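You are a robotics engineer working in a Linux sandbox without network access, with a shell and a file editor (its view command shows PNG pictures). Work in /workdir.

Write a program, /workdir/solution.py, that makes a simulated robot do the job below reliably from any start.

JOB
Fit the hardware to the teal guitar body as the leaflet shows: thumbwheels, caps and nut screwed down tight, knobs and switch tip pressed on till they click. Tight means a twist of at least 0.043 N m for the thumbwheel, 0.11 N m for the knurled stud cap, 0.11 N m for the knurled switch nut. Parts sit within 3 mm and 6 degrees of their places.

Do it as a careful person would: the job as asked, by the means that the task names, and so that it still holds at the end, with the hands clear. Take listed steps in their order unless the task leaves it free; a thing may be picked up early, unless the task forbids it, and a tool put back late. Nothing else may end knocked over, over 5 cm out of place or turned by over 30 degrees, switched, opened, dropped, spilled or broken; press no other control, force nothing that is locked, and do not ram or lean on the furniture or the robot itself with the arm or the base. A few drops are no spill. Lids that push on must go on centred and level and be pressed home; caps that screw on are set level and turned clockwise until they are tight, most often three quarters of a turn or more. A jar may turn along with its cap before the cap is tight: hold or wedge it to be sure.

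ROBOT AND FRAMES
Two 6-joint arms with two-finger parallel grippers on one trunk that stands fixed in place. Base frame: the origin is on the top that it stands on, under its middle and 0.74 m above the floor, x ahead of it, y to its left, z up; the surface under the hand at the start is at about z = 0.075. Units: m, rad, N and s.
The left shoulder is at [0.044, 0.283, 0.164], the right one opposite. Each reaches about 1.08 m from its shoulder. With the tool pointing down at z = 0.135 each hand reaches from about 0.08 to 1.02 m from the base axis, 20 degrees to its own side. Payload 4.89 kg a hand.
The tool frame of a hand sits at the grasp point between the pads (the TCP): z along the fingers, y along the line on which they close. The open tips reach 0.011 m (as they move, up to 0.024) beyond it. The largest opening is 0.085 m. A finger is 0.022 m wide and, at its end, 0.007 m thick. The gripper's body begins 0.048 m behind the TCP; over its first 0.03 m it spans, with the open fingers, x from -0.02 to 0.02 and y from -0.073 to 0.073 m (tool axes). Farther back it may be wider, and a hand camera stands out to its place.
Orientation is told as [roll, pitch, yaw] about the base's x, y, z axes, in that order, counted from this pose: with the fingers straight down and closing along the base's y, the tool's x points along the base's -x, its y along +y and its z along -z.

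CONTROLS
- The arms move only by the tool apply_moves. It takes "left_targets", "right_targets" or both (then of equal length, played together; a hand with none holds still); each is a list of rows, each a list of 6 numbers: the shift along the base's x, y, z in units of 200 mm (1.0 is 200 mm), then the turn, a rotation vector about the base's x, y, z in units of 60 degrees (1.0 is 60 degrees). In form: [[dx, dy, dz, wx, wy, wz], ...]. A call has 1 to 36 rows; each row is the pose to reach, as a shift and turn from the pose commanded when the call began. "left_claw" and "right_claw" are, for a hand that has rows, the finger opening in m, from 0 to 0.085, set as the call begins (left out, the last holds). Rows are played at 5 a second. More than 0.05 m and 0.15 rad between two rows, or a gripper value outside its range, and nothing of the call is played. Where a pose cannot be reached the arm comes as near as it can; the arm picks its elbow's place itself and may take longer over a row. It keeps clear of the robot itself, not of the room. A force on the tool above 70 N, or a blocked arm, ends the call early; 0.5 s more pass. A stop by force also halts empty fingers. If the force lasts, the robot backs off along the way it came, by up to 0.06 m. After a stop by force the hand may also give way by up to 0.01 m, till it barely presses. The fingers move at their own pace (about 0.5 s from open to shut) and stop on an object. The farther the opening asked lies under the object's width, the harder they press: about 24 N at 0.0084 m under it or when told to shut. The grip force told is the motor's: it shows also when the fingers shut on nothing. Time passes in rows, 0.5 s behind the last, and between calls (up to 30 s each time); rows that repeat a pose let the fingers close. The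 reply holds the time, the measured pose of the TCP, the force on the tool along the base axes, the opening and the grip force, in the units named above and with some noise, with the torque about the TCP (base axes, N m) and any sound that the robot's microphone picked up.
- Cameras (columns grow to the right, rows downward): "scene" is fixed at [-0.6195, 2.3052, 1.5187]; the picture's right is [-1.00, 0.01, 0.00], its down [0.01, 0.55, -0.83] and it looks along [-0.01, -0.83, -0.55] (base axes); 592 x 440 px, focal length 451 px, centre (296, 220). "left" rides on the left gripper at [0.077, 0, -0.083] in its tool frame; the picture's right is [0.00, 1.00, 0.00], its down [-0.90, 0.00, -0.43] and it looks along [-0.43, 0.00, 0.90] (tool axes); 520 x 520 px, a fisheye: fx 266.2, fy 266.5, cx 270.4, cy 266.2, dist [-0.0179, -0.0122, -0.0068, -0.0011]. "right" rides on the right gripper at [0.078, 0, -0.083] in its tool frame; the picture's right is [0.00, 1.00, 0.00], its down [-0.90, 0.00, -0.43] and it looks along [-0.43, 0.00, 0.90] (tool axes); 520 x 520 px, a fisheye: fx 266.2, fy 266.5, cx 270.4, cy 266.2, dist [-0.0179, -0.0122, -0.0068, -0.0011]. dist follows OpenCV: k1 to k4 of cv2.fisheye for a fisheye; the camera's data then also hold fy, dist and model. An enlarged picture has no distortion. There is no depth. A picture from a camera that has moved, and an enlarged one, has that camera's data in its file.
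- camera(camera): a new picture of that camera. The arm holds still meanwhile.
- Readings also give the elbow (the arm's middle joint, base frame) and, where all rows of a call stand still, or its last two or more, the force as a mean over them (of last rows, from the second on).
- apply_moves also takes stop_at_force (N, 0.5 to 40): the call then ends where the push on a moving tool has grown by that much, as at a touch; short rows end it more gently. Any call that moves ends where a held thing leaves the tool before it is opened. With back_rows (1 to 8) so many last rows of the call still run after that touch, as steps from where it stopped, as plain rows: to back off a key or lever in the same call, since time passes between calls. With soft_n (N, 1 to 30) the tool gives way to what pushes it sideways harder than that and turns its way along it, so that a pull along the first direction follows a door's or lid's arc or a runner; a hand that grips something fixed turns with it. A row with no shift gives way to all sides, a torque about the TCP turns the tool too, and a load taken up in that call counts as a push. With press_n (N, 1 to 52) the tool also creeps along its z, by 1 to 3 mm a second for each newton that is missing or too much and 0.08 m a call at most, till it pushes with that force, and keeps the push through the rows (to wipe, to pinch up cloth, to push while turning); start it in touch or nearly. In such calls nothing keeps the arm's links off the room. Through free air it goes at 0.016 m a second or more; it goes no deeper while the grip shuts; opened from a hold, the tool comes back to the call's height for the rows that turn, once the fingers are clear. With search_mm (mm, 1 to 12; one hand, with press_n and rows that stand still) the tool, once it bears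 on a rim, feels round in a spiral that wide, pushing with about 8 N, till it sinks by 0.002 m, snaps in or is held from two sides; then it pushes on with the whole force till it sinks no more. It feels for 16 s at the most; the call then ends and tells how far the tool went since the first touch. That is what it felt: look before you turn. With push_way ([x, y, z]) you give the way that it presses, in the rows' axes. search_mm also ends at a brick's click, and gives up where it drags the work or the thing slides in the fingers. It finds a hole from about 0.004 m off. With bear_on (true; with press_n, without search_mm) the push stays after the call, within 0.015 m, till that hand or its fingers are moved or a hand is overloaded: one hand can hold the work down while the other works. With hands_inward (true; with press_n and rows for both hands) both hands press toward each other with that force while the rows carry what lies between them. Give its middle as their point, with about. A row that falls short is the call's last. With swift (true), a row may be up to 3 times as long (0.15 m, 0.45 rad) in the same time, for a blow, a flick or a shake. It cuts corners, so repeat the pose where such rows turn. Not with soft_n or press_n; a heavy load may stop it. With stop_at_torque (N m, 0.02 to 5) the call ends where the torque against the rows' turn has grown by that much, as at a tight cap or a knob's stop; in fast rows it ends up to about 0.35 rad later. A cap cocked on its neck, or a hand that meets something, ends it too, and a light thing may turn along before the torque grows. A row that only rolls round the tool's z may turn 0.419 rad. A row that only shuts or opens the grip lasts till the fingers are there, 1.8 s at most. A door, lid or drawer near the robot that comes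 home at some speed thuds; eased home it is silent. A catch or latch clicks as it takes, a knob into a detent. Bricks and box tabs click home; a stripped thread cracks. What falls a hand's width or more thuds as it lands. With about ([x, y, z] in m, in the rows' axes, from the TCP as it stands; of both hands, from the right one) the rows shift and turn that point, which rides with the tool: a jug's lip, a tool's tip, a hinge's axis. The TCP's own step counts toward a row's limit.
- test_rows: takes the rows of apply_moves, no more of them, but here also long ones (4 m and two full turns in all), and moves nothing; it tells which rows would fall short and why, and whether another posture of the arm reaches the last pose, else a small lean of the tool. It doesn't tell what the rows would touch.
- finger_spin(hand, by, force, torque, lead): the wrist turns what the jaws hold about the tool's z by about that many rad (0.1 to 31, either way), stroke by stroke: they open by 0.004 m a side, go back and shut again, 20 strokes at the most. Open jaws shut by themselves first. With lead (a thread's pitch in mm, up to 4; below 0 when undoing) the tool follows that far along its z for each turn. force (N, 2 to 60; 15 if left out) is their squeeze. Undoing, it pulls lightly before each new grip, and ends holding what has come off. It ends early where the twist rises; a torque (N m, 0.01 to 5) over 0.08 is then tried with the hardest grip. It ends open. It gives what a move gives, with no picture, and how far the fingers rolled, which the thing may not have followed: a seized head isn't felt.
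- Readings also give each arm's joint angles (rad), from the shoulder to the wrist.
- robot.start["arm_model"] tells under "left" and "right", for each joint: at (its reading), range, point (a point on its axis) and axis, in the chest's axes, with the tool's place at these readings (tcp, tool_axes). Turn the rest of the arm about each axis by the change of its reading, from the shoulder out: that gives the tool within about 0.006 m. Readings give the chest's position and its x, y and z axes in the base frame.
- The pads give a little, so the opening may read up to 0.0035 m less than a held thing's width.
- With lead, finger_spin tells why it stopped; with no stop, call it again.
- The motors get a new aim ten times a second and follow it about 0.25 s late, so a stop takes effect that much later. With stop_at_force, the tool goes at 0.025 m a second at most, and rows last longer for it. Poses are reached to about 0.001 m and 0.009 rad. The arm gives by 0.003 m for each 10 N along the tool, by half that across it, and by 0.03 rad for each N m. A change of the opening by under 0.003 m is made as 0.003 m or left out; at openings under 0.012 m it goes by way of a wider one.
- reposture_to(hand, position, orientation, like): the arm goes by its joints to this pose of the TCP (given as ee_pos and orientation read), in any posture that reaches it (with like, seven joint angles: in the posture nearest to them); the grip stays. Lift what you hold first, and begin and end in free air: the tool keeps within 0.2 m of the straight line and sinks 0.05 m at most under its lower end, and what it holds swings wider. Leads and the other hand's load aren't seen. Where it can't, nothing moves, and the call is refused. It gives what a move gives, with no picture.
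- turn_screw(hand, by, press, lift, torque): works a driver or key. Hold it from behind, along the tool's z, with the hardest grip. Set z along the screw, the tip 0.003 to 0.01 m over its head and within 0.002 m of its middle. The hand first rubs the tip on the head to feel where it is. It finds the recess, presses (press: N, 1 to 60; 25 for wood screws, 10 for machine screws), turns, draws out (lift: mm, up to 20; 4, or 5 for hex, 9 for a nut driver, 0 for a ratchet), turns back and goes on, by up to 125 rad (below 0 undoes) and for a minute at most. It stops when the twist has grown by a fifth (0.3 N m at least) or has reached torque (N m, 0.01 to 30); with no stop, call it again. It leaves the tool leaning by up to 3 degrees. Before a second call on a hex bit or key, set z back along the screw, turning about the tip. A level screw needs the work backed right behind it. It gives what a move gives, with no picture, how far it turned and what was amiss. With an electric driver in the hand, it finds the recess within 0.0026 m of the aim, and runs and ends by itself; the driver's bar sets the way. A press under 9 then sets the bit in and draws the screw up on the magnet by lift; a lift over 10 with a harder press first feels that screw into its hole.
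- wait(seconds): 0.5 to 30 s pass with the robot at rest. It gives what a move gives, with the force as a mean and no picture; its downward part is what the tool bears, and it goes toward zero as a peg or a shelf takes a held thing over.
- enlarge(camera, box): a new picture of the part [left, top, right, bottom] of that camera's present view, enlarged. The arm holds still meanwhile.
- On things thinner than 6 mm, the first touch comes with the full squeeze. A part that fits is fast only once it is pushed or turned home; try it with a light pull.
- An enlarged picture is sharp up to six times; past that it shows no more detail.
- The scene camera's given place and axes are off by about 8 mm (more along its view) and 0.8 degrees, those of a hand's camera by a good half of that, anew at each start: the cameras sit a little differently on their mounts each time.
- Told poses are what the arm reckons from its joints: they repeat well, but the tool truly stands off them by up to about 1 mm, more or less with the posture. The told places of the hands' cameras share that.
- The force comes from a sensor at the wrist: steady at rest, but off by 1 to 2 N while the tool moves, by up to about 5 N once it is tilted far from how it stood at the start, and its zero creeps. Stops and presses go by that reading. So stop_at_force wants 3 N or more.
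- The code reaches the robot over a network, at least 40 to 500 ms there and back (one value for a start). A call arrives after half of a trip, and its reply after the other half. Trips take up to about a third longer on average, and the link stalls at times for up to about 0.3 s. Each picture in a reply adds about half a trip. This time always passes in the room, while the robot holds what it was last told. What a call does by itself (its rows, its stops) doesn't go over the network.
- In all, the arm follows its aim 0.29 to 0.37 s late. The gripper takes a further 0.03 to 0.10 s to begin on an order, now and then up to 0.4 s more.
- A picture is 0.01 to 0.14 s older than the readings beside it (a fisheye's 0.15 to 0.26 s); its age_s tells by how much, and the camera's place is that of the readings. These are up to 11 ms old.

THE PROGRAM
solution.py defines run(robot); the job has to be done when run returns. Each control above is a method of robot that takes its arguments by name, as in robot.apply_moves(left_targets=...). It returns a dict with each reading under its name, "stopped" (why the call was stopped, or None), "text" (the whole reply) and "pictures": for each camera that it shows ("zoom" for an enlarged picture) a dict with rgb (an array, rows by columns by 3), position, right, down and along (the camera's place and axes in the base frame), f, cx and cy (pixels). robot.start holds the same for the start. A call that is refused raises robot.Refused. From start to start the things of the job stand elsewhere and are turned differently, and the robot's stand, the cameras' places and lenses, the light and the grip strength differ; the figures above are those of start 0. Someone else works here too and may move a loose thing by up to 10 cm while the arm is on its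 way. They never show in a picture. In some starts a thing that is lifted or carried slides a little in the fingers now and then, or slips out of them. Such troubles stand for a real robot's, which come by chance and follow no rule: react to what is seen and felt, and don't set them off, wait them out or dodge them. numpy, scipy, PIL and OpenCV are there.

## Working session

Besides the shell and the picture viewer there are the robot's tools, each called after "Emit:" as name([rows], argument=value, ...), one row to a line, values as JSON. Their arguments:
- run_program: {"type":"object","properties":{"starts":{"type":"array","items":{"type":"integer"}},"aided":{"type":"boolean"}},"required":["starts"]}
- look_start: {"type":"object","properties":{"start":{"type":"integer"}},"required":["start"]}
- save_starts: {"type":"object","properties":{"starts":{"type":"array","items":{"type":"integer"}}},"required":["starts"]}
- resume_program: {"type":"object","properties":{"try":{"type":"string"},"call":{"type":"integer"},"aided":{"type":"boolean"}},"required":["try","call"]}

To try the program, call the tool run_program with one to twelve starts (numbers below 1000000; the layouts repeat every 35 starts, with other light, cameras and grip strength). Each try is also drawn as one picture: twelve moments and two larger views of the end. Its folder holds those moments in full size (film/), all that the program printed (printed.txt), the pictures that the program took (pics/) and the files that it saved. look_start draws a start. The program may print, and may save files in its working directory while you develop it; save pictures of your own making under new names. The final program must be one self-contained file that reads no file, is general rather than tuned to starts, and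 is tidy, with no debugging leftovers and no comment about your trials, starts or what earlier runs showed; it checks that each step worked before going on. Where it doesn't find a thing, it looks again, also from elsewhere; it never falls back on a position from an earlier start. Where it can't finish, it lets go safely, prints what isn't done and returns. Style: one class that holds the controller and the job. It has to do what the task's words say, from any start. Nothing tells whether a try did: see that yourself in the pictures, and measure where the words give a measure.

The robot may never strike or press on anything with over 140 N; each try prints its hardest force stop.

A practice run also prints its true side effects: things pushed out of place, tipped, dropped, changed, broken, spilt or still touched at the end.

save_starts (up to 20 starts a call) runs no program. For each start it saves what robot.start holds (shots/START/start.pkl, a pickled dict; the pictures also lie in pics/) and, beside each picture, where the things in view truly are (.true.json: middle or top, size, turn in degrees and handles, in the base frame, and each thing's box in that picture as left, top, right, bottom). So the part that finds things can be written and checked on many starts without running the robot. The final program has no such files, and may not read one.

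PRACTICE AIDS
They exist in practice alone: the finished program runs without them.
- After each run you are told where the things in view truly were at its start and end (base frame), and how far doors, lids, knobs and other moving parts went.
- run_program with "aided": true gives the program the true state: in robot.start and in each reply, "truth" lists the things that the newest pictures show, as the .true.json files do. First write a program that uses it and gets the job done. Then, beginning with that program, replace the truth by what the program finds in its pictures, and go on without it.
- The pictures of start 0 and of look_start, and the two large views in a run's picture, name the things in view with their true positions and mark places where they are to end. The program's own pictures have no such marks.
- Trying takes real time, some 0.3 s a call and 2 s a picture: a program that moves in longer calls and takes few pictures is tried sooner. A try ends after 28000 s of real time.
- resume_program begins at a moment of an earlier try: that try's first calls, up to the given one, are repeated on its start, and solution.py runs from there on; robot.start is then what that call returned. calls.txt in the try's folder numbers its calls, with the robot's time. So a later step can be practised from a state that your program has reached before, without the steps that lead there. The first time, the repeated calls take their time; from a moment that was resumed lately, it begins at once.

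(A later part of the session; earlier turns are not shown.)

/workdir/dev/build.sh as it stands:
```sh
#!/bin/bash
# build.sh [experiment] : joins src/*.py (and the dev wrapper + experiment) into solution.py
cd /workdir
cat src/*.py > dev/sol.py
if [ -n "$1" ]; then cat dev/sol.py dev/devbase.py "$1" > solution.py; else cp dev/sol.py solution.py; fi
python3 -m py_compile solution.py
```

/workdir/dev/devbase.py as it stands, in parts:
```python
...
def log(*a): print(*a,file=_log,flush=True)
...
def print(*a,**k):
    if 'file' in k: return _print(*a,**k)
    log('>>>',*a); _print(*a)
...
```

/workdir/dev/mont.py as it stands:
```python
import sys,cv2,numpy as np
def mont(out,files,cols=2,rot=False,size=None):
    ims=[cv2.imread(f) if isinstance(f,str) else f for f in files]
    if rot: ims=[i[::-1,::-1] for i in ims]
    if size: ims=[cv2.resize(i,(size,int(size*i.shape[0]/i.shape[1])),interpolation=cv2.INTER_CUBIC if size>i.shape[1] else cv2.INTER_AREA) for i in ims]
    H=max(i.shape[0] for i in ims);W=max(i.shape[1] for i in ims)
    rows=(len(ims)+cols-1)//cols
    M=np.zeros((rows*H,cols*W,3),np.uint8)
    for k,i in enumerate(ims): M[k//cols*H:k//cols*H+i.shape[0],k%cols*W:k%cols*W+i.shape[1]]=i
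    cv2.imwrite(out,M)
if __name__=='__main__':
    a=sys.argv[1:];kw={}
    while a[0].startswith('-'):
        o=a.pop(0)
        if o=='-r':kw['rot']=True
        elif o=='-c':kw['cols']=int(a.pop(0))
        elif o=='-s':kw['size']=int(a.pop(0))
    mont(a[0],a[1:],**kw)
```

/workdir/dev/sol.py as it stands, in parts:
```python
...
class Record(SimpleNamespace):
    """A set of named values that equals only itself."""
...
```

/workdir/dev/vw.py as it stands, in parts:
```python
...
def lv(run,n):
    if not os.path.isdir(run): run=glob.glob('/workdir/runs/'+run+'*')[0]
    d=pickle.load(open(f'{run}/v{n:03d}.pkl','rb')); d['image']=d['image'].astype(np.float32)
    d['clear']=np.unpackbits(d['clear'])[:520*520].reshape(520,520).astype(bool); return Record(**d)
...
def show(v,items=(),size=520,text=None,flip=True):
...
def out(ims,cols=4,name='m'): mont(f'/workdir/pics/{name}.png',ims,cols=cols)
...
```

```bash
cd /workdir; cat src/60_find.py
```

```text
    # ------------------------------------------------------------------------ finding things

    def get_ready(self):
        """Draws both hands back from the shelf, and calibrates their cameras."""
        for hand in reversed(HANDS):
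            back = self.stance(hand)
            back[0] = min(back[0], 0.42)
            self.follow(hand, [back, self.parking(hand)], FULL_OPEN)
        for hand in HANDS:
            told, tried = self.mount[hand], []
            for y in STATIONS[hand] * 2:
                self.go_to(hand, [0.46 - 0.04 * len(tried), y, 0.29, 0, 0])
                self.mount[hand] = told
                tried.append((self.calibrate(hand), self.mount[hand]))
                if tried[-1][0] > 0.88:
                    break
            self.mount[hand] = max(tried, key=lambda entry: entry[0])[1]

    def scan(self, hand, y):
        """Two views that show a strip of the bench from the shelf to the robot."""
        extra, views = 0 if self.shelf is None else max(self.shelf - 0.63, 0), []
        stops = [(0.46 + extra, 0.0, 0.34 + extra, 0.68 + extra), (0.43, 0.445, 0.07, 0.42)]
        for x, tilt, near, far in sorted(stops, key=lambda stop: abs(stop[1] - self.stance(hand)[4])):
            if self.go_to(hand, [x, y, 0.29, 0, tilt]):
                views.append(self.look(hand, [(near, y, 0), (far, y, 0)], 5 * MM))
        return views

    def peer(self, hand, shift=0.0):
        """A view of the bench between the mast and an arm's base."""
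        side, out = SIDE[hand], abs(shift)
        if not self.go_to(hand, [0.12 + out / 2, side * (0.12 + out / 3), 0.2, side * (3 * out - 1), 0.6 + out]):
            return []
        return [self.look(hand, box((-0.04, 0.1), (side * 0.05, side * 0.33), (0,)), 5 * MM)]

    def survey(self, shift=0.0):
        """Looks over the bench; from the second time on, over its nearest part as well."""
        first, views = self.body is None, []
        for hand in HANDS:
            views += [view for y in STATIONS[hand] for view in self.scan(hand, y + shift)]
            views += [] if first else self.peer(hand, shift)
        if not views or not self.find_body(views) and first:
            return
        if first:
            self.shelf = shelf_front(views, self.outline().real.max() - 0.01)
            self.kit = kit_corner(views, self.shelf, self.outline().imag.min() - 0.02)
        self.take_stock(views, thorough=not first)

    def find_body(self, views):
        outline = np.vstack([polygon(BODY_OUTLINE, -2, 5), copies(cavity_edges, CAVITIES)(UP)])
        poses = [pose for _, pose in matches(views, outline, BODY_TOP, np.radians(np.arange(0, 360, 3)), 3 * MM, 2)]
        pose, quality = best_fit(views, self.body_edges(), poses + [self.body] * (self.body is not None),
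                                 (4, 4, 0.3, 0.002, 0.002, 0.03), (5, 4, 2.5, 1.8, 1.2))
        if quality > 0.55:
            self.body = flat(*pose[:2, 3], BODY_TOP, heading(pose))
        return quality > 0.55

    def body_edges(self):
        """The model of the body as it looks now: its bare fixtures, and the parts that are on it."""
        fitted = [step for step in self.steps if step.on]
        bare = [placed(model, at(*place)) for model, places in FIXTURES for place in places
                if all(abs(spot(step.site) - complex(*place) * MM) > 0.01 for step in fitted)]
        return joined(*bare, *(placed(step.shape.edges, step.site @ frame(UP * step.final)) for step in fitted))

    def ground_under(self, where):
        if outside(self.outline(), where) == 0:
            return BODY_TOP
        on_board = self.board is not None and outside(prism(carry(self.board, BOARD))[0], where) == 0
        return BOARD_TOP if on_board else 0.0

    def may_lie_there(self, thing):
        """Whether a match stands on the ground of its place, within the bench, and is no peg or part of the body."""
        shape, where, level = thing.shape, spot(thing.pose), thing.pose[2, 3]
        pegs = np.array([9j]) if self.board is None else carry(self.board, PEGS)[:, :2] @ [1, 1j]
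        if level == PEG_SEAT:
            return abs(pegs - where).min() < 6 * MM
        in_kit = self.kit is not None and where.real > self.kit[0] + 0.02 and where.imag < self.kit[1] - 0.02
        on_site = any(outside(plot(self.site(step), step.shape), where) < 3 * MM for step in self.steps
                      if step.on and step.name == shape.name or shape.length < 0.04 and (step.on or step.shape.round))
        on_bench = 0 < self.shelf - where.real < BENCH_DEPTH and abs(where.imag - self.body[1, 3]) < 0.62 and all(
            abs(where - base) > 0.07 for base in self.base.values())
        off_pegs = outside(plot(thing.pose, shape), pegs).min() > 4 * MM
        return level == self.ground_under(where) and on_bench and off_pegs and not in_kit and not on_site

    def take_stock(self, views, thorough):
        """Notes the peg board and the loose parts that these views show.

        A thorough search also covers parts that have fallen over, or lie on the board or the body.
        """
        (score, board), = matches(views, rectangle(0, 0, 5, 120, 120, 4), 0, np.radians(np.arange(0, 90, 3)), 1.5 * MM, 1)
        self.board = board if score > 0.72 else self.board
        wanted = Counter(step.name for step in self.steps if not step.on)
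        wanted.subtract([self.load.shape.name] if self.load else [])
        things = [thing for thing in self.loose if not any(
            in_picture(view, project(view, carry(thing.pose, thing.shape.hull))).all() for view in views)]
        for shape in (shape for shape in SHAPES.values() if wanted[shape.name] > 0):
            usual_rest = "lying" if shape.name == "switch tip" else "upright"
            usual = [PEG_SEAT if shape.name in ON_PEGS else 0.0] * (shape.rest == usual_rest)
            for level in {*usual, 0.0, BOARD_TOP, BODY_TOP} if thorough else usual:
                for thing in (thing for view in views for thing in candidates(view, shape, level)):
                    thing.score -= 0.05 * (level not in usual) + 0.12 * sum(
                        name == shape.name and abs(where - spot(thing.pose)) < 0.01 for name, where in self.mistaken)
                    things += [thing] * bool(thing.score > shape.least and self.may_lie_there(thing))
        self.loose = distinct(things, wanted)

    def look_around(self, hand, where):
        """Looks over the strip of the bench where something has moved or fallen."""
        views = self.scan(hand, where.imag)
        if where.real < 0.2:
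            views += self.peer("left" if where.imag > 0 else "right")
        if not views:
            return
        if abs(where.imag - self.body[1, 3]) < 0.1:
            self.find_body(views)
        self.take_stock(views, thorough=True)

    def find(self, name):
        """A loose part of this name, looked for again from other places if none is known."""
        for shift in (0.0, 0.12, -0.1, None):
            things = [thing for thing in self.loose if thing.shape.name == name]
            if things:
                return max(things, key=lambda thing: (thing.pose[2, 3] >= BODY_TOP, thing.score))
            if shift is not None:
                if shift:
                    self.mistaken.clear()
                self.survey(shift + self.chance.uniform(-0.02, 0.02))
        raise LookupError(f"no {name} is to be seen")

    def sight(self, hand, thing):
        """Measures a loose thing from close by, and how it rests. Tells whether it is still there."""
        view = self.look(hand, carry(thing.pose, thing.shape.hull), 0.012)
        fits = [(*close_fit(view, shape, thing.pose), shape) for shape in SHAPES.values() if shape.name == thing.shape.name]
        pose, quality, shape = max(fits, key=lambda fit: fit[1])
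        if quality > 0.66:
            thing.shape, thing.pose = shape, flat(*pose[:2, 3], thing.pose[2, 3], heading(pose))
        return quality > 0.66

    def locate(self, hand, step):
        """Measures a step's site from close by, past the load, and sets the body's pose by it."""
        expected = self.site(step)
        points = carry(expected, step.marks[0](UP + forward(0))[:, :3])
        view = self.look(hand, points, 0.012)
        if not step.shape.hollow:
            cover(view, carry(view.tool @ self.load.held, self.load.shape.hull))
        poses = [expected, slid_onto_edges(view, step.marks[0], expected, 8 * MM)]
        pose, quality = best_fit([view], step.marks[0], poses, level_slack(step.shape, 1.5))
        for marks in step.marks[1:]:
            pose, _ = refine([view], marks, pose, level_slack(step.shape, 0.5), (0.8, 0.6, 0.45, 0.45))
        if quality < 0.5 or abs(spot(pose) - spot(expected)) > 9 * MM:
            self.look_around(hand, spot(self.body))
            raise Trouble(f"the site of the {step.name} is not where it was")
        self.body = flat(*pose[:2, 3], BODY_TOP, heading(pose)) @ inverse(step.site)

    def recentre(self, hand, step, foot):
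        """Follows the body to where the turning of a part has dragged it."""
        expected = self.site(step, foot)
        pose, quality = close_fit(self.look(hand, carry(expected, step.shape.hull), 0.01), step.shape, expected)
        if quality > 0.6:
            self.body = flat(*(pose - expected)[:2, 3], 0) @ self.body

    def measure_load(self, lean, sink=0.1):
        """The load's pose in the hand, and how well it fits.

        lean: how far it may have turned about the closing line; sink: how far it may have sunk, in mm.
        """
        load = self.load
        expected = self.tool(load.hand) @ load.held
        view = self.look(load.hand, carry(expected, load.shape.hull), 5 * MM + sink * MM)
        slack = level_slack(load.shape, 1.5)
        slack[2], slack[3 + np.abs(load.held[1, :2]).argmax()] = sink, lean
        poses = [frame(-UP * depth * MM) @ expected for depth in np.arange(0, 3 * sink, 1.5)]
        poses.append(slid_onto_edges(view, load.shape.edges, expected, 4 * MM))
        pose, quality = best_fit([view], load.shape.edges, poses, slack)
        return inverse(view.tool) @ pose, quality

    def holds_true(self, within):
        """Whether the load is within so much of where it was in the fingers. A wide one may have sunk straight down."""
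        load = self.load
        wide = load.shape.width > 0.035
        held, quality = self.measure_load(1e-3 if load.shape.round else 0.05, 3 if wide else 0.1)
        sunk = frame((0, 0, (inverse(load.held) @ held)[2, 3]))
        moved = np.linalg.norm(carry(held, load.shape.hull) - carry(load.held @ sunk, load.shape.hull), axis=1)
        if quality < 0.55 * load.quality or moved.max() > within:
            return False
        load.held = load.held @ sunk
        return True
```

```bash
cd /workdir; cat src/70_job.py
```

```text
    # ------------------------------------------------------------------- taking and setting down

    def grasps(self, hand, thing, cramped):
        """The ways to take a thing; for one in a cramped place, many more of them.

        One that has fallen over is taken steeply, to be tumbled, where there is room for that.
        """
        shape, where = thing.shape, spot(thing.pose)
        across = heading(thing.pose) + np.pi / 2
        period = np.pi if not shape.round else np.pi / 36 if cramped else np.pi / 10
        sides = [(yaw, shape.width, 0.0) for yaw in self.yaws(hand, where, across, period)]
        if shape.length < 0.075 and not shape.round and (cramped or shape.rest == "upright"):
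            sides += [(yaw, shape.length, 0.2) for yaw in self.yaws(hand, where, across + np.pi / 2, np.pi)]
        shifts = (0, -18, 18, -34, 34) if shape.length > 0.08 else (0, -3.5, 3.5) if cramped else (0,)
        options = []
        for yaw, span, cost in sides:
            foot_first = shape.rest == "flipped" or shape.rest == "lying" and abs(wrap(yaw - across)) < 0.1
            ways = [(tilt, shift * MM, False) for tilt in TILTS for shift in shifts]
            for tilt, shift, tumbling in ways + [(TUMBLE_TILT, 0.0, True)] * bool(foot_first):
                low = grasp(thing, yaw, tilt, span, shift, tumbling)
                price = cost + 15 * abs(shift) + (-1 if tumbling else max(0.8 * tilt, -1.3 * tilt))
                options += [Record(stances=[backed_off(low, 0.06), low + RAISE * 0.016, low], gap=span + spare, span=span,
                                   shift=shift, tumbling=tumbling, cost=price + 25 * (0.012 - spare))
                            for spare in (RELEASE, 0.012)[:2 - cramped]]
        return options

    def take(self, thing):
        """Takes a loose thing after a close look, if possible with a hand that is able to fit it."""
        where = spot(thing.pose)
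        first, second = sorted(HANDS, key=lambda hand: abs(where - self.base[hand]) + (hand not in self.able)
                               + min(self.effort(hand, where), 2) * (abs(where - self.base[hand]) > 0.3))
        for hand, cramped in ((first, False), (first, True), (second, False), (second, True)):
            for _ in range(4):
                option = self.go(hand, self.grasps(hand, thing, cramped), but=thing)
                if not option:
                    break
                shape, before = thing.shape, thing.pose
                if not self.sight(hand, thing):
                    self.miss(hand, thing, doubtful=True)
                    raise Trouble(f"the {shape.name} is not where it was seen")
                turned = wrap(heading(thing.pose) - heading(before), 2 * np.pi if shape.rest == "lying" else np.pi)
                turned *= not shape.round
                yaw, tilt = option.stances[-1][3:]
                low = grasp(thing, yaw + turned, tilt, option.span, option.shift, option.tumbling)
                unchanged = thing.shape is shape and abs(spot(thing.pose) - spot(before)) < 3 * MM and abs(turned) < 0.15
                if unchanged and self.legs_in_reach(hand, [low + RAISE * 0.016, low]) == 2:
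                    return self.close_on(hand, thing, low, option)
        raise Trouble(f"there is no way to take the {thing.shape.name}")

    def miss(self, hand, thing, doubtful):
        """Looks anew for a thing that could not be taken. A doubtful match counts for less from now on."""
        if doubtful:
            self.mistaken.append((thing.shape.name, spot(thing.pose)))
        self.loose.remove(thing)
        self.look_around(hand, spot(thing.pose))

    def close_on(self, hand, thing, low, option):
        shape, (yaw, tilt) = thing.shape, low[3:]
        self.follow(hand, [low + RAISE * 0.016])
        self.feel(hand, low, 5, 2 * MM)
        reached = self.height(hand) < low[2] + 2 * MM
        if reached:
            self.grip(hand, 0)
        else:
            self.blocked.append(low)
        if not reached or not -3.5 * MM < self.gap(hand) - option.span < 1.5 * MM:
            self.grip(hand, option.gap)
            self.follow(hand, [low + RAISE * 0.016, backed_off(low, 0.06)], step=0.012)
            self.miss(hand, thing, doubtful=reached)
            raise Trouble(f"the fingers did not get round the {shape.name}")
        self.loose.remove(thing)
        pose = flat(*thing.pose[:3, 3], yaw - np.pi / 2) if shape.round else thing.pose
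        self.load = Record(hand=hand, shape=shape, held=inverse(self.tool(hand)) @ pose, span=option.span,
                           gap=self.gap(hand), tilt=self.state[hand + "_orientation"][1], tumbling=option.tumbling,
                           origin=thing.pose, yaw=yaw, handy=shape.rest == "upright" and abs(tilt) < 0.35 and option.shift == 0)
        self.load.held, self.load.quality = self.measure_load(1e-3)
        self.feel(hand, low + RAISE * 0.016, 14, 4 * MM)
        if self.state["stopped"]:
            self.let_go()
            raise Trouble(f"the {shape.name} does not come free")
        self.follow(hand, [backed_off(low, 0.06)])

    def lose_load(self):
        """Notes that the load has left the fingers, and looks for it."""
        load, self.load = self.load, None
        where = spot(self.tool(load.hand))
        self.grip(load.hand, load.span + RELEASE)
        self.rise(load.hand, 0.02)
        self.look_around(load.hand, where)
        raise Trouble(f"the {load.shape.name} slipped out of the fingers")

    def setting(self, where, level, floor, yaw, tilt):
        """The stance with the load's middle over a spot and its foot on a level, the finger tips above floor."""
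        hull = carry(frame(axes=tool_axes(yaw, tilt)) @ self.load.held, self.load.shape.hull)
        tips = tip_reach(self.load.span) * np.cos(tilt) + PAD_WIDTH / 2 * abs(np.sin(tilt))
        x, y, _ = hull.mean(axis=0)
        return np.array([where.real - x, where.imag - y, max(level - hull[:, 2].min(), floor + tips + 0.5 * MM), yaw, tilt])

    def let_go(self):
        load, self.load = self.load, None
        self.grip(load.hand, load.span + RELEASE)
        stance = self.stance(load.hand)
        self.follow(load.hand, [stance + RAISE * 0.016, backed_off(stance, 0.045)], step=0.012)

    def free_spots(self):
        """Spots on the bench with room for the load, each with a cost that is low if it is near, roomy and handy."""
        x, y = np.mgrid[0.08:self.shelf:0.025, -0.42:0.43:0.025].reshape(2, -1)
        spots = x + 1j * (y + self.body[1, 3])
        radius = np.linalg.norm(self.load.shape.hull[:, :2], axis=1).max()
        room = clearance(self.obstacles(), np.array([[(s.real, s.imag, 0, radius)] for s in spots]), 0.06)
        near = np.min([abs(spots - base) for base in (0, *self.base.values())], axis=0)
        effort = np.min([[self.effort(hand, where) for where in spots] for hand in self.able], axis=0)
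        cost = abs(spots - spot(self.tool(self.load.hand))) - 5 * room + 6 * np.maximum(0.28 - near, 0) + effort
        return [(spots[k], cost[k]) for k in cost.argsort() if room[k] > 0.008][:150]

    def settings(self, where, level, cost):
        """The ways to set the load on a spot, tumbled by a quarter turn if it was taken for that."""
        load = self.load
        shape = SHAPES[load.shape.name, TUMBLES_INTO[load.shape.rest]] if load.tumbling else load.shape
        for yaw in self.yaws(load.hand, where, load.yaw, np.pi / 6):
            low = self.setting(where, level, level, yaw, load.tilt - np.pi / 2 * load.tumbling)
            thing = Record(shape=shape, pose=flat(where.real, where.imag, level, heading(pose_of(low) @ load.held)), score=1)
            stances = [backed_off(low, 0.05), low + RAISE * 0.016, low]
            if shape.rest != "upright":
                foot_first, = self.yaws(load.hand, where, heading(thing.pose) + np.pi / 2, 2 * np.pi)
                steep = grasp(thing, foot_first, TUMBLE_TILT, shape.width, 0, True)
                stances += [low + RAISE * 0.1, backed_off(steep, 0.06), steep]
            yield Record(stances=stances, gap=load.span + RELEASE, cost=cost, thing=thing)

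    def put_down(self):
        """Sets the load on a free spot of the bench, or else back where it was taken."""
        hand, origin = self.load.hand, self.load.origin
        options = [option for where, cost in self.free_spots() for option in self.settings(where, 0, cost)]
        option = self.go(hand, options) or self.go(hand, list(self.settings(spot(origin), origin[2, 3], 0)))
        if not option:
            raise Trouble(f"there is no room to put the {self.load.shape.name} down")
        self.follow(hand, option.stances[1:2])
        self.feel(hand, option.stances[2] - RAISE * 2 * MM, 3.5)
        self.loose.append(option.thing)
        self.let_go()

    def fetch(self, step):
        """Ends with an upright part for a step in a hand that is able to fit it."""
        thing = self.find(step.name)
        for attempt in range(6):
            self.take(thing)
            if self.load.handy and self.load.hand in self.able or attempt > 2 and self.load.shape.rest == "upright":
                return
            self.put_down()
            thing = self.loose[-1]
        raise Trouble(f"the {step.name} does not stay upright")

    # ------------------------------------------------------------------------------- fitting

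    def onto_site(self, step, yaw):
        """The stance that has the load resting on a step's site, turned as near to yaw as its shape allows."""
        if not step.shape.round:
            yaw += wrap(heading(self.body) - heading(frame(axes=tool_axes(yaw, self.load.tilt)) @ self.load.held), np.pi)
        return self.setting(spot(self.site(step)), BODY_TOP + step.rest, BODY_TOP + step.floor, yaw, self.load.tilt)

    def seat(self, step):
        """Sets the load on a step's site and lets go of it."""
        load, options = self.load, []
        hand, where = load.hand, spot(self.site(step))
        ahead = step.shape.width if load.span > step.shape.width else step.shape.length
        for yaw in self.yaws(hand, where, *() if step.shape.round else (self.onto_site(step, 0)[3], np.pi)):
            low = self.onto_site(step, yaw)
            aside = low + RAISE * (0.045 - step.rest)
            aside[:3] -= forward(yaw) * (0.02 + ahead * (0.8 + 0.35 * load.tilt)) * (not step.shape.hollow)
            options.append(Record(stances=[aside, np.r_[low[:2], aside[2:]], low], gap=load.span + RELEASE, cost=0))
        option = self.go(hand, options)
        if not option or not self.holds_true(1.3 * MM):
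            self.able = self.able if option else [OTHER[hand]]
            self.put_down()
            raise Trouble(f"the {step.name} has to be taken anew")
        self.locate(hand, step)
        low = self.onto_site(step, option.stances[-1][3])
        over = low + RAISE * (step.top - step.rest + 4 * MM)
        self.follow(hand, [np.r_[low[:2], option.stances[0][2], low[3:]], over])
        self.clicked = False
        self.feel(hand, low - RAISE * 2 * MM, 4)
        if step.snaps or self.height(hand) > low[2] + 1.5 * MM:
            self.play(hand, [self.stance(hand)] * 3, press_n=28 if step.snaps else 7, search_mm=3, push_way=[0, 0, -1])
        if not self.clicked and (self.height(hand) > low[2] + 1.5 * MM or not self.holds_true(2 * MM * (1 + step.snaps))):
            self.follow(hand, [np.r_[self.stance(hand)[:2], over[2:]]], step=4 * MM)
            raise Trouble(f"the {step.name} does not go onto its site")
        step.on = True
        self.let_go()

    def over_site(self, hand, step, tips, gap):
        """The upright stance over a step's site with the finger tips at a height over the body's face."""
        return np.r_[self.site(step)[:2, 3], BODY_TOP + tips + tip_reach(gap), self.stance(hand)[3], 0]

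    def stand_over(self, step):
        """Holds a hand upright and open over a step's part. Returns that hand."""
        shape, where = step.shape, spot(self.site(step))
        for hand in sorted(HANDS, key=lambda hand: (hand not in self.able, hand != self.working)):
            options = []
            for yaw in self.yaws(hand, where, *() if shape.round else (heading(self.body) + np.pi / 2, np.pi)):
                stances = [np.r_[self.over_site(hand, step, tips, shape.width)[:3], yaw, 0]
                           for tips in (0.045, step.rest + shape.height)]
                options.append(Record(stances=stances, gap=shape.width + RELEASE, cost=0.1 * abs(yaw - self.stance(hand)[3])))
            if self.go(hand, options, but=step):
                return hand
        raise Trouble(f"there is no way to the {step.name}")

    def gauge(self, hand, step, force=4):
        """Pushes on the top of a step's part with the finger tips. Returns the height of its foot, as felt."""
        top = self.over_site(hand, step, step.shape.height, step.straddle)
        over = top + RAISE * (step.top + 4 * MM)
        self.follow(hand, [over], step.straddle)
        self.feel(hand, top + RAISE * (step.final - 3 * MM - 0.4 * MM * force), force, 0.8 * MM)
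        foot = self.height(hand) - top[2]
        self.follow(hand, [over], step=0.012)
        return foot

    def inspect(self, hand, step):
        """Feels that a step's part is on its site, no higher than where it rests. Returns the height of its foot.

        If it is not, the body is measured anew; the second time in a row, the part has to be fetched again.
        """
        foot = self.gauge(hand, step)
        if step.final - 2.5 * MM < foot < step.rest + 2 * MM:
            step.doubted = False
            return foot
        step.on, step.doubted = not step.doubted, not step.doubted
        self.look_around(hand, spot(self.site(step)))
        if not step.on and foot > step.rest:
            self.loose = [thing for thing in self.loose if abs(spot(thing.pose) - spot(self.site(step))) > 0.01]
            self.loose.append(Record(shape=step.shape, pose=self.site(step, foot), score=1))
        raise Trouble(f"the {step.name} does not sit on its site")

    def twist(self, hand, step, foot, turns, torque, squeeze):
        """Turns a part by so many turns, and then feels how high it is. Returns what spin tells, and that height."""
        width, wide = step.shape.width, step.shape.width + RELEASE + MM
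        low = self.over_site(hand, step, step.floor + MM + max(turns, 0) * step.pitch, width)
        self.follow(hand, [np.r_[low[:2], self.stance(hand)[2], low[3:]]], wide)
        self.feel(hand, low, 5, 2 * MM)
        reached = self.height(hand) < low[2] + 2 * MM
        tight, rolled = self.spin(hand, turns, step.pitch, torque, squeeze) if reached else (False, 0.0)
        self.grip(hand, wide)
        self.rise(hand, self.over_site(hand, step, step.top + step.shape.height + 4 * MM, width)[2] - self.height(hand))
        self.recentre(hand, step, max(foot - rolled / (2 * np.pi) * step.pitch, step.final))
        return tight, rolled, self.inspect(hand, step)

    def screw_down(self, hand, step, foot):
        """Screws a part down until it is tight at the foot of its thread and turns no further when tried again.

        Where the fingers slip before the ample twist that is asked at first, less is asked, but
        always more than the job needs. A part that jams on its way is undone a turn and started anew.
        """
        hardest, last_turns, firmness = 60 if step.twist > 0.08 else 15, 0, 0
        for _ in range(16):
            turns = np.clip((foot - step.final) / step.pitch - 0.3, 0.7, 2.9)
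            last_turns += turns == 0.7
            torque = step.twist + np.interp(last_turns, (4, 7), (1, 0.4)) * (0.2 * step.twist + 0.01)
            tight, rolled, foot = self.twist(hand, step, foot, turns, torque, hardest if firmness else 15)
            firmness = firmness + 1 + (rolled < 0.3) if tight else 0
            if firmness >= 3 and foot < step.final + 1.5 * MM:
                return
            if firmness >= 3:
                firmness, foot = 0, self.twist(hand, step, foot, -1, 2 * torque, hardest)[2]
        raise Trouble(f"the {step.name} does not screw down")

    def press_home(self, hand, step, foot):
        """Presses on a part with the shut finger tips unless it has clicked, and checks that it is home."""
        for force in (26, 38):
            if not self.clicked:
                self.gauge(hand, step, force)
                foot = self.inspect(hand, step)
        if foot > (step.final + 2 * MM if self.clicked else (step.rest + step.final) / 2):
            self.clicked = False
            raise Trouble(f"the {step.name} does not click home")

    def make_fast(self, step):
        """Checks that a part sits on its site, and screws or presses it home if it needs that."""
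        hand = self.stand_over(step)
        foot = self.inspect(hand, step)
        if step.pitch:
            self.screw_down(hand, step, foot)
        elif step.snaps:
            self.press_home(hand, step, foot)

    # ----------------------------------------------------------------------------------- job

    def carry_out(self, step):
        """Fits one part, going on from wherever a setback has left it; or checks that it is still fitted."""
        efforts = {hand: self.effort(hand, spot(self.site(step))) for hand in HANDS}
        self.able = [hand for hand in HANDS if efforts[hand] < min(efforts.values()) + 0.3]
        step.done = False
        for self.setbacks in range(TRIES):
            try:
                if not step.on:
                    if self.load and (self.load.shape is not step.shape or self.setbacks % 3 == 2):
                        self.put_down()
                    if not self.load:
                        self.fetch(step)
                    self.seat(step)
                self.make_fast(step)
                step.done = True
                return
            except (Trouble, self.robot.Refused) as trouble:
                print(f"Trying again: {trouble}.")
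        raise Trouble(f"the {step.name} could not be fitted")

    def withdraw(self):
        """Puts down what is held and takes the hands clear."""
        self.setbacks = 0
        for action in (lambda: self.load and self.put_down(), lambda: self.working and self.park(self.working)):
            try:
                action()
            except (Trouble, self.robot.Refused) as trouble:
                print(f"While withdrawing: {trouble}.")

    def run(self):
        try:
            self.get_ready()
            for shift in (0.0, 0.12, -0.1):
                if len(self.loose) < len(self.steps):
                    self.survey(shift)
            if self.body is None:
                raise LookupError("the guitar body is not to be seen")
            for step in self.steps + [step for step in self.steps if step.name in UNFASTENED]:
                self.carry_out(step)
        except (Trouble, LookupError, self.robot.Refused) as trouble:
            print(f"Stopping: {trouble}.")
        self.withdraw()
        left = [step.name for step in self.steps if not step.done]
        print("Not done: " + ", ".join(left) + "." if left else "All parts are fitted.")


def run(robot):
    GuitarFitter(robot).run()
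```

```bash
cd /workdir; cat dev/e_drop.py; grep -h DROP runs/027_*/log.txt | cut -c1-330; cat dev/vw.py; cat dev/devbase.py
```

```text
def run(robot):
    g=Dev(robot); g.get_ready(); g.survey(); rng=np.random.default_rng(int(abs(robot.start['left_ee_pos'][1])*1e4))
    for k in (8,9,6,7,2,3):
        step=g.steps[k]; g.able=['left']
        for rep in range(3):
            try:
                things=[t for t in g.loose if t.shape.name==step.name and not hasattr(t,'used')]
                if not things: break
                g.take(things[0] if rep==0 else min(things,key=lambda t:abs(spot(t.pose)-w))); h=g.load.hand
                a,b=spot(g.load.origin),spot(g.site(step))
                if outside(g.outline(),a)==0: a=spot(g.body)+.3j+rng.uniform(-.15,.1)
                P=a+(b-a)*np.linspace(0,1,100); d=outside(g.outline(),P); e=P[np.argmax(d==0)]
                w=e+(b-a)/abs(b-a)*rng.uniform(-.03,.015) if rng.random()<.5 else e+(b-e)*rng.random()
                s=g.stance(h); yaw=s[3]*rng.random()
                g.follow(h,[np.r_[s[:2],.115,s[3:]],np.array([w.real,w.imag,rng.choice([.1,.115]),yaw,s[4]])])
                span=g.load.span; g.load=None; g.grip(h,span+.004); g.state=g.robot.wait(seconds=1); g.rise(h,.02)
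                n=Dev.count; g.look_around(h,w)
                T=[t for t in g.robot.last.get('truth',[]) if step.name in t['name']]
                t=min(T,key=lambda t:abs(complex(*t['centre'][:2])-w)) if T else None
                c=complex(*t['centre'][:2]) if t else w
                found=[x for x in g.loose if x.shape.name==step.name and abs(spot(x.pose)-c)<.015]
                g.go_to(h,[c.real,c.imag,.14,0,.2]); g.tag='drop '+step.name; g.look(h,[(c.real,c.imag,.03)],.07)
                log('DROP',step.name,'v%d-%d'%(n+1,Dev.count),'at',mm([w.real,w.imag]),'truth',t,'found',[(mm(x.pose[:3,3]),round(x.score,2)) for x in found])
                flat_z=min(abs(t['centre'][2]-step.shape.height/2-l) for l in (0,.042)) if t else 1
                if not found or flat_z>.0015:
                    for x in found: x.used=1
                    g.loose=[x for x in g.loose if x not in found]
                    if t: g.extra=getattr(g,'extra',[])+[prism(cylinder(45,t['centre'][2]*1000+20)+(c.real,c.imag,0))]
                    break
                w=c
            except Trouble as e: log('trouble',e); g.load=None
_ob=Dev.obstacles
Dev.obstacles=lambda self,but=None: _ob(self,but)+getattr(self,'extra',[])
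DROP pickup ring v19-21 at [445.4 265.4] truth {'name': 'pickup ring', 'centre': [0.448, 0.335, 0.004], 'size': [0.046, 0.09, 0.008], 'yaw': -83.0, 'tilt': 180, 'foot_top_z': [0.0, 0.008]} found [(array([447.9, 334.3,   0. ]), np.float64(0.84))]
DROP pickup ring v24-26 at [448.1 287. ] truth {'name': 'pickup ring', 'centre': [0.434, 0.319, 0.004], 'size': [0.046, 0.09, 0.008], 'yaw': -80.0, 'tilt': 180, 'foot_top_z': [0.0, 0.008]} found [(array([434.1, 318.3,   0. ]), np.float64(0.84))]
DROP pickup ring v29-31 at [436.  286.6] truth {'name': 'pickup ring', 'centre': [0.401, 0.314, 0.004], 'size': [0.046, 0.09, 0.008], 'yaw': -58.0, 'tilt': 180, 'foot_top_z': [0.0, 0.008]} found [(array([401.1, 314.8,   0. ]), np.float64(0.82))]
DROP pickup ring v34-36 at [355.6 226.8] truth {'name': 'pickup ring', 'centre': [0.328, 0.276, 0.008], 'size': [0.046, 0.09, 0.008], 'yaw': 113.0, 'tilt': 5, 'foot_top_z': [0.0, 0.017]} found [(array([327.3, 276.7,   0. ]), np.float64(0.83))]
DROP silver pickup v39-41 at [524.9 235.8] truth {'name': 'silver pickup', 'centre': [0.515, 0.3, 0.018], 'size': [0.036, 0.068, 0.025], 'yaw': -72.0, 'tilt': 90, 'foot_top_z': [0.0, 0.036]} found []
DROP black pickup v44-46 at [288.8 191.4] truth {'name': 'black pickup', 'centre': [0.256, 0.302, 0.013], 'size': [0.036, 0.068, 0.025], 'yaw': 2.0, 'tilt': 180, 'foot_top_z': [0.0, 0.025]} found []
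DROP tailpiece v49-51 at [489.6 275.9] truth {'name': 'tailpiece', 'centre': [0.476, 0.272, 0.012], 'size': [0.018, 0.102, 0.015], 'yaw': -100.0, 'tilt': 42, 'foot_top_z': [0.0, 0.023]} found [(array([477.1, 274.1,   0. ]), np.float64(0.57))]
DROP saddle bridge v54-56 at [450.5 121. ] truth {'name': 'saddle bridge', 'centre': [0.45, 0.12, 0.049], 'size': [0.013, 0.088, 0.013], 'yaw': 168.0, 'tilt': 0, 'foot_top_z': [0.042, 0.055]} found [(array([449.8, 119.9,  42. ]), np.float64(0.84))]
DROP saddle bridge v59-61 at [429.2 164.3] truth {'name': 'saddle bridge', 'centre': [0.429, 0.164, 0.049], 'size': [0.013, 0.088, 0.013], 'yaw': -167.0, 'tilt': 0, 'foot_top_z': [0.042, 0.055]} found [(array([430.1, 163.7,  42. ]), np.float64(0.8))]
DROP saddle bridge v64-66 at [437.8 151.7] truth {'name': 'saddle bridge', 'centre': [0.42, 0.142, 0.049], 'size': [0.013, 0.088, 0.013], 'yaw': 86.0, 'tilt': 90, 'foot_top_z': [0.042, 0.055]} found [(array([421.2, 144.8,  42. ]), np.float64(0.54))]
DROP pickup ring v19-21 at [390.9  92.9] truth {'name': 'pickup ring', 'centre': [0.393, 0.093, 0.054], 'size': [0.046, 0.09, 0.008], 'yaw': 77.0, 'tilt': 20, 'foot_top_z': [0.042, 0.065]} found [(array([392.8,  92.8,  42. ]), np.float64(0.71))]
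DROP pickup ring v24-26 at [431.  258.1] truth {'name': 'pickup ring', 'centre': [0.423, 0.321, 0.004], 'size': [0.046, 0.09, 0.008], 'yaw': 71.0, 'tilt': 180, 'foot_top_z': [0.0, 0.008]} found [(array([421.9, 319.5,   0. ]), np.float64(0.82))]
DROP pickup ring v29-31 at [426.8 267.2] truth {'name': 'pickup ring', 'centre': [0.432, 0.326, 0.004], 'size': [0.046, 0.09, 0.008], 'yaw': -71.0, 'tilt': 0, 'foot_top_z': [0.0, 0.008]} found [(array([431.2, 325.4,   0. ]), np.float64(0.87))]
DROP pickup ring v34-36 at [436.8 218.1] truth {'name': 'pickup ring', 'centre': [0.438, 0.218, 0.046], 'size': [0.046, 0.09, 0.008], 'yaw': -84.0, 'tilt': 0, 'foot_top_z': [0.042, 0.05]} found [(array([436.6, 217.5,  42. ]), np.float64(0.85))]
DROP silver pickup v39-41 at [476.6 196.1] truth {'name': 'silver pickup', 'centre': [0.473, 0.187, 0.059], 'size': [0.036, 0.068, 0.025], 'yaw': 95.0, 'tilt': 16, 'foot_top_z': [0.042, 0.076]} found []
DROP black pickup v44-46 at [515.2 235.7] truth {'name': 'black pickup', 'centre': [0.527, 0.323, 0.018], 'size': [0.036, 0.068, 0.025], 'yaw': -146.0, 'tilt': 90, 'foot_top_z': [0.0, 0.036]} found []
DROP tailpiece v49-51 at [447.2 168.5] truth {'name': 'tailpiece', 'centre': [0.433, 0.141, 0.05], 'size': [0.018, 0.102, 0.015], 'yaw': -93.0, 'tilt': 180, 'foot_top_z': [0.042, 0.057]} found [(array([432.9, 139.7,  42. ]), np.float64(0.82))]
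DROP saddle bridge v54-56 at [343.5 236.1] truth {'name': 'saddle bridge', 'centre': [0.327, 0.278, 0.007], 'size': [0.013, 0.088, 0.013], 'yaw': -58.0, 'tilt': 90, 'foot_top_z': [0.0, 0.013]} found [(array([324.6, 282. ,   0. ]), np.float64(0.59))]
DROP pickup ring v19-21 at [401.4  41.2] truth {'name': 'pickup ring', 'centre': [0.4, 0.035, 0.048], 'size': [0.046, 0.09, 0.008], 'yaw': -82.0, 'tilt': 5, 'foot_top_z': [0.042, 0.054]} found [(array([400.3,  35.2,  42. ]), np.float64(0.75))]
DROP pickup ring v24-26 at [398.9 -73. ] truth {'name': 'pickup ring', 'centre': [0.398, -0.073, 0.046], 'size': [0.046, 0.09, 0.008], 'yaw': -101.0, 'tilt': 0, 'foot_top_z': [0.042, 0.05]} found [(array([398.1, -72.9,  42. ]), np.float64(0.71))]
DROP pickup ring v29-31 at [388.5 -34.6] truth {'name': 'pickup ring', 'centre': [0.389, -0.035, 0.046], 'size': [0.046, 0.09, 0.008], 'yaw': -98.0, 'tilt': 0, 'foot_top_z': [0.042, 0.05]} found [(array([388.1, -34.8,  42. ]), np.float64(0.75))]
DROP silver pickup v34-36 at [351.8 147.4] truth {'name': 'silver pickup', 'centre': [0.347, 0.145, 0.055], 'size': [0.036, 0.068, 0.025], 'yaw': -98.0, 'tilt': 0, 'foot_top_z': [0.042, 0.067]} found [(array([346.9, 145.4,  42. ]), np.float64(0.58))]
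DROP silver pickup v39-41 at [374.  209.5] truth {'name': 'silver pickup', 'centre': [0.329, 0.292, 0.013], 'size': [0.036, 0.068, 0.025], 'yaw': 73.0, 'tilt': 180, 'foot_top_z': [0.0, 0.025]} found []
DROP black pickup v44-46 at [416.2 192.5] truth {'name': 'black pickup', 'centre': [0.415, 0.193, 0.054], 'size': [0.036, 0.068, 0.025], 'yaw': -94.0, 'tilt': 1, 'foot_top_z': [0.041, 0.067]} found [(array([414.9, 192.7,  42. ]), np.float64(0.67))]
DROP black pickup v49-51 at [365.2  39.1] truth {'name': 'black pickup', 'centre': [0.364, 0.039, 0.063], 'size': [0.036, 0.068, 0.025], 'yaw': -94.0, 'tilt': 3, 'foot_top_z': [0.049, 0.077]} found [(array([363.1,  39.1,  42. ]), np.float64(0.6))]
DROP tailpiece v54-56 at [236.2  73.7] truth {'name': 'tailpiece', 'centre': [0.231, 0.051, 0.008], 'size': [0.018, 0.102, 0.015], 'yaw': -151.0, 'tilt': 0, 'foot_top_z': [0.0, 0.015]} found [(array([230.2,  51. ,   0. ]), np.float64(0.83))]
DROP saddle bridge v59-61 at [259.3 144.2] truth {'name': 'saddle bridge', 'centre': [0.259, 0.144, 0.049], 'size': [0.013, 0.088, 0.013], 'yaw': -97.0, 'tilt': 0, 'foot_top_z': [0.042, 0.055]} found [(array([247.1, 143.2,   0. ]), np.float64(0.73))]
DROP pickup ring v19-21 at [447.7  75.7] truth {'name': 'pickup ring', 'centre': [0.448, 0.075, 0.046], 'size': [0.046, 0.09, 0.008], 'yaw': -89.0, 'tilt': 0, 'foot_top_z': [0.042, 0.05]} found [(array([447.2,  75.7,  42. ]), np.float64(0.81))]
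DROP pickup ring v24-26 at [426.7 255.2] truth {'name': 'pickup ring', 'centre': [0.42, 0.336, 0.011], 'size': [0.046, 0.09, 0.008], 'yaw': 107.0, 'tilt': 169, 'foot_top_z': [0.0, 0.021]} found [(array([420.7, 337.1,   0. ]), np.float64(0.79))]
DROP pickup ring v29-31 at [337.4 149.6] truth {'name': 'pickup ring', 'centre': [0.305, 0.157, 0.046], 'size': [0.046, 0.09, 0.008], 'yaw': -87.0, 'tilt': 4, 'foot_top_z': [0.039, 0.054]} found [(array([305.6, 156.7,  42. ]), np.float64(0.73))]
DROP pickup ring v34-36 at [521.  259.1] truth {'name': 'pickup ring', 'centre': [0.516, 0.274, 0.004], 'size': [0.046, 0.09, 0.008], 'yaw': -116.0, 'tilt': 0, 'foot_top_z': [0.0, 0.008]} found [(array([516.6, 274.2,   0. ]), np.float64(0.83))]
DROP silver pickup v42-44 at [503.2 264.8] truth {'name': 'silver pickup', 'centre': [0.526, 0.418, 0.013], 'size': [0.036, 0.068, 0.025], 'yaw': 101.0, 'tilt': 0, 'foot_top_z': [0.0, 0.025]} found [(array([526.4, 418.3,   0. ]), np.float64(0.65))]
DROP silver pickup v47-49 at [472.7 169.9] truth {'name': 'silver pickup', 'centre': [0.46, 0.182, 0.062], 'size': [0.036, 0.068, 0.025], 'yaw': 102.0, 'tilt': 38, 'foot_top_z': [0.041, 0.083]} found []
DROP black pickup v52-54 at [398.  281.8] truth {'name': 'black pickup', 'centre': [0.391, 0.321, 0.023], 'size': [0.036, 0.068, 0.025], 'yaw': -9.0, 'tilt': 8, 'foot_top_z': [0.006, 0.041]} found [(array([391.6, 324.1,   0. ]), np.float64(0.76))]
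DROP tailpiece v57-59 at [292.2 149.1] truth {'name': 'tailpiece', 'centre': [0.206, 0.127, 0.008], 'size': [0.018, 0.102, 0.015], 'yaw': -69.0, 'tilt': 0, 'foot_top_z': [0.0, 0.015]} found [(array([205.8, 126.9,   0. ]), np.float64(0.87))]
DROP tailpiece v62-64 at [274.9 137.7] truth {'name': 'tailpiece', 'centre': [0.271, 0.124, 0.009], 'size': [0.018, 0.102, 0.015], 'yaw': -5.0, 'tilt': 90, 'foot_top_z': [0.0, 0.018]} found []
import sys,glob,pickle,os; sys.path.insert(0,'/workdir/dev')
from sol import *
from mont import mont
np.set_printoptions(precision=2,suppress=True,linewidth=200)
def last(k=1): return sorted(glob.glob('/workdir/runs/*'))[-k]
def lv(run,n):
    if not os.path.isdir(run): run=glob.glob('/workdir/runs/'+run+'*')[0]
    d=pickle.load(open(f'{run}/v{n:03d}.pkl','rb')); d['image']=d['image'].astype(np.float32)
    d['clear']=np.unpackbits(d['clear'])[:520*520].reshape(520,520).astype(bool); return Record(**d)
def views(run):
    if not os.path.isdir(run): run=glob.glob('/workdir/runs/'+run+'*')[0]
    return [lv(run,int(f[-7:-4])) for f in sorted(glob.glob(run+'/v[0-9][0-9][0-9].pkl'))]
def show(v,items=(),size=520,text=None,flip=True):
    k=size/520; im=cv2.resize(v.image[:,:,::-1].astype(np.uint8),(size,size),interpolation=cv2.INTER_CUBIC if k>1 else cv2.INTER_AREA)
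    for it in items:
        pose,model=it[:2]; col=it[2] if len(it)>2 else (0,0,255)
        e=model(carry(inverse(pose),v.pose[:3,3])) if callable(model) else model
        for u in project(v,carry(pose,e[:,:3])):
            if np.abs(u).max()<2000: cv2.circle(im,tuple(int(round(((a+.5)*k-.5)*16)) for a in u),18,col,-1,cv2.LINE_AA,4)
    im=(im[::-1,::-1] if flip else im).copy()
    cv2.putText(im,text if text is not None else f'{getattr(v,"n","")} {getattr(v,"tag","")}',(4,16),0,0.5,(0,255,255),1,cv2.LINE_AA)
    return im
def out(ims,cols=4,name='m'): mont(f'/workdir/pics/{name}.png',ims,cols=cols)
def ortho(v,pose,z,half,ppm=8,grid=5):
    n=int(2*half*ppm); a=(np.arange(n)-(n-1)/2)/ppm
    X,Y=np.meshgrid(a,-a); P=np.stack([X,Y,np.full_like(X,z)],-1)*MM
    im=sample(v.image,project(v,carry(pose,P)))[:,:,::-1].astype(np.uint8).copy()
    if grid:
        for g in np.arange(-(half//grid)*grid,half+1,grid):
            for h in np.arange(-(half//grid)*grid,half+1,grid):
                cv2.circle(im,(int(round(g*ppm+(n-1)/2)),int(round(h*ppm+(n-1)/2))),2 if g==0 or h==0 else 1,(0,0,255),-1)
    return im
def mosaic(V,z=0,ppm=.6,x=(0.02,.72),y=(-.56,.82)):
    xs=np.arange(x[1],x[0],-MM/ppm); ys=np.arange(y[1],y[0],-MM/ppm); Y,X=np.meshgrid(ys,xs); P=np.stack([X,Y,np.full_like(X,z)],-1)
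    im=np.zeros(X.shape+(3,),np.float32); best=np.full(X.shape,1e9)
    for v in V:
        px=project(v,P); d=np.where(in_picture(v,px),np.hypot(X-v.pose[0,3],Y-v.pose[1,3]),1e9); m=d<best
        im[m]=sample(v.image,px)[m]; best=np.minimum(best,d)
    return im[:,:,::-1].astype(np.uint8).copy(),(lambda p:(int((y[1]-p[1])*1000*ppm),int((x[1]-p[0])*1000*ppm)))


import pickle, time, base64, traceback
np.set_printoptions(precision=2,suppress=True,linewidth=200)
_log=open('log.txt','w')
def log(*a): print(*a,file=_log,flush=True)
def mm(p): return np.round(np.array(p)*1000,1)
def ps(P): return '%s r%s'%(mm(P[:3,3]),np.round(np.degrees(Rotation.from_matrix(P[:3,:3]).as_euler('xyz')),1))
def st(s): return '%s y%.2f t%.2f'%(mm(s[:3]),s[3],s[4])
_print=print
def print(*a,**k):
    if 'file' in k: return _print(*a,**k)
    log('>>>',*a); _print(*a)
class Spy:
    def __init__(s,r): s.r=r; s.last=None; s.calls=0; s.tests=0; s.start=r.start; s.Refused=r.Refused; s.fails=[]
    def __getattr__(s,k):
        f=getattr(s.r,k)
        def g(**kw):
            s.calls+=1; s.last=f(**kw)
            if k=='test_rows':
                s.tests+=1
                if 'every row' not in s.last['text']: s.fails.append(s.last['text'][:260])
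            return s.last
        return g
_best=best_fit; Q=[]
def best_fit(*a):
    r=_best(*a); Q.append(r); return r
class Dev(GuitarFitter):
    tag=''; count=0; saved=None; skip=()
    def __init__(self,robot):
        spy=Spy(robot)
        if self.saved:
            d=pickle.loads(base64.b64decode(self.saved)); spy.start=dict(robot.start,pictures=d['lens'],arm_model={h:dict(point=[[d['base'][h].real,d['base'][h].imag]]) for h in HANDS})
        super().__init__(spy)
        if self.saved:
            for k in ('mount','aim','body','shelf','kit','board','working'): setattr(self,k,d[k])
            self.loose=[Record(shape=SHAPES[k],pose=p,score=s) for k,p,s in d['loose']]
            for s,(a,b) in zip(self.steps,d['steps']): s.on,s.done=a,b
            spy.calls=d['calls']
    def snap(self,name):
        d={k:getattr(self,k) for k in ('mount','aim','body','shelf','kit','board','working','base')}
        d.update(lens={h:{k:v for k,v in l.items() if k!='rgb'} for h,l in self.lens.items()},loose=[((t.shape.name,t.shape.rest),t.pose,t.score) for t in self.loose],steps=[(s.on,s.done) for s in self.steps],calls=self.robot.calls)
        pickle.dump(d,open('snap_%s.pkl'%name,'wb'))
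    def get_ready(self):
        if not self.saved: super().get_ready()
    def enlarge(self,hand,box):
        v=super().enlarge(hand,box); Dev.count+=1; v.n=Dev.count
        d=dict(v.__dict__); d['image']=np.round(v.image).astype(np.uint8); d['hand']=hand; d['gap']=self.gap(hand); d['tag']=self.tag; d['truth']=self.robot.last.get('truth'); d['clear']=np.packbits(v.clear)
        d['body']=self.body; d['held']=self.load.held if self.load else None
        pickle.dump(d,open('v%03d.pkl'%Dev.count,'wb')); return v
    def say(self,hand,what=''):
        s=self.state
        extra=[l for l in s['text'].split('\n') if l and not l.startswith(('head pan','left_','right_','time','chest','left joints','right joints'))]
        log('   ',what,'c%d t%.0f'%(self.robot.calls,s['time']),mm(s[hand+'_ee_pos']),np.array(s[hand+'_orientation']).round(3).tolist(),'F',s[hand+'_wrist_force'],'Tz',s[hand+'_ft_torque'][2],'gap %.1f'%(self.gap(hand)*1000),'g%.0f'%s[hand+'_grasp_force'],'|',' '.join(extra).replace('the force on the tool changed by as much as was asked; the commanded pose now lies on the row\'s line, as far along as the tool got','force')[:400])
    def play(self,hand,stances,claw=None,**o):
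        try: super().play(hand,stances,claw,**o)
        finally:
            t=self.state['text']
            if o or claw==0 or self.state['stopped'] or 'heard' in t or 'out of reach' in t: self.say(hand,'%s%s goal %s'%(o or '',' shut' if claw==0 else '',mm(stances[-1][:3])))
    def lose_load(self):
        self.say(self.load.hand,'LOST'); super().lose_load()
    def spin(self,hand,*a):
        r=super().spin(hand,*a); self.say(hand,'spin %.1f tq %.3f f%d'%(a[0],a[2],a[3])); return r
    def calibrate(self,hand):
        self.tag='cal'; q=super().calibrate(hand); log('cal',hand,'%.2f'%q); return q
    def scan(self,hand,y):
        self.tag='scan'; return super().scan(hand,y)
    def peer(self,hand,*a):
        self.tag='peer'; r=super().peer(hand,*a); log('  peer',hand,a,'v%d'%Dev.count if r else 'NONE'); return r
    def go(self,hand,options,but=None):
        n=self.robot.tests; self.robot.fails=[]; t0=time.process_time(); o=super().go(hand,options,but)
        if len(options)>1 or not o: log('  go',hand,st(o.stances[-1])+' gap %.0f room %.1f'%(o.gap*1000,1000*self.room(hand,o.stances,o.gap,self.obstacles(but)).min()) if o else 'NONE','tests',self.robot.tests-n,'cpu %.1f'%(time.process_time()-t0),self.robot.fails[:1] or '')
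        return o
    def find_body(self,views):
        r=super().find_body(views); log('body',r,ps(Q[-1][0]),'q%.2f'%Q[-1][1]); return r
    def take_stock(self,views,thorough):
        super().take_stock(views,thorough); log('stock v%d shelf'%Dev.count,self.shelf,'kit',self.kit,'board',None if self.board is None else mm(self.board[:2,3]))
        log('   ','; '.join('%s%s %s %.2f'%(t.shape.name,'' if t.shape.rest=='upright' else '/'+t.shape.rest,mm(t.pose[:3,3]).astype(int),t.score) for t in self.loose))
    def sight(self,hand,thing):
        self.tag='sight '+thing.shape.name; b=thing.pose; del Q[:]; r=super().sight(hand,thing); log('  sight v%d'%Dev.count,thing.shape.name,thing.shape.rest,r,ps(thing.pose),'d',mm((thing.pose-b)[:2,3]),'q',['%.2f'%q[1] for q in Q]); return r
    def locate(self,hand,step):
        self.tag='site '+step.name; b=self.site(step); del Q[:]; n=Dev.count+1
        try: super().locate(hand,step)
        finally: log('  site v%d'%n,ps(self.site(step)),'d',mm((self.site(step)-b)[:2,3]),'coarse',mm((Q[0][0]-b)[:2,3]),'q%.2f'%Q[0][1])
    def measure_load(self,*a):
        self.tag='held '+self.load.shape.name; h,q=super().measure_load(*a); d=inverse(self.load.held)@h; log('  held v%d'%Dev.count,mm(h[:3,3]),'d',ps(d),'q%.2f'%q); return h,q
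    def gauge(self,hand,step,force=4):
        r=super().gauge(hand,step,force); log('  gauge %s %dN'%(step.name,force),'foot %.1f%s'%(r*1000,'c' if self.clicked else '')); return r
    def recentre(self,hand,step,foot):
        self.tag='recentre '+step.name; b=self.body; del Q[:]; super().recentre(hand,step,foot); log('  recentre v%d'%Dev.count,mm((self.body-b)[:2,3]),'q%.2f'%Q[-1][1])
    def put_down(self):
        log('  put_down'); super().put_down()
    def carry_out(self,step):
        k=self.steps.index(step)
        if k in self.skip: return
        self.snap('%02d'%k if not step.done else 'f%02d'%k); log('== STEP',k,step.name,'call',self.robot.calls,'t%.0f'%self.state['time']); super().carry_out(step)
def run(robot):
    try: Dev(robot).run()
    except Exception: log(traceback.format_exc()); raise
```

```bash
cd /workdir/dev; ./build.sh dev/none.py >/dev/null 2>&1 || (cd ..; dev/build.sh dev/none.py); cat > d1.py <<'E'
from vw import *
import re,ast
D=[]
for run in sorted(glob.glob('/workdir/runs/027_*')):
    for l in open(run+'/log.txt'):
        m=re.match(r"DROP (.*) v(\d+)-(\d+) at .* truth (\{.*\}) found",l)
        if m: D.append(Record(run=run,name=m[1],a=int(m[2]),b=int(m[3]),t=ast.literal_eval(m[4])))
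if __name__=='__main__':
    ims=[]
    for k,d in enumerate(D):
        if d.t['tilt']>2:
            v=lv(d.run,d.b); ims.append(show(v,size=390,text='%d %s t%d'%(k,d.name,d.t['tilt'])))
    print(len(ims)); out(ims[:12],4,'m'); out(ims[12:],4,'m2')
E
python d1.py
```

```text
22
```

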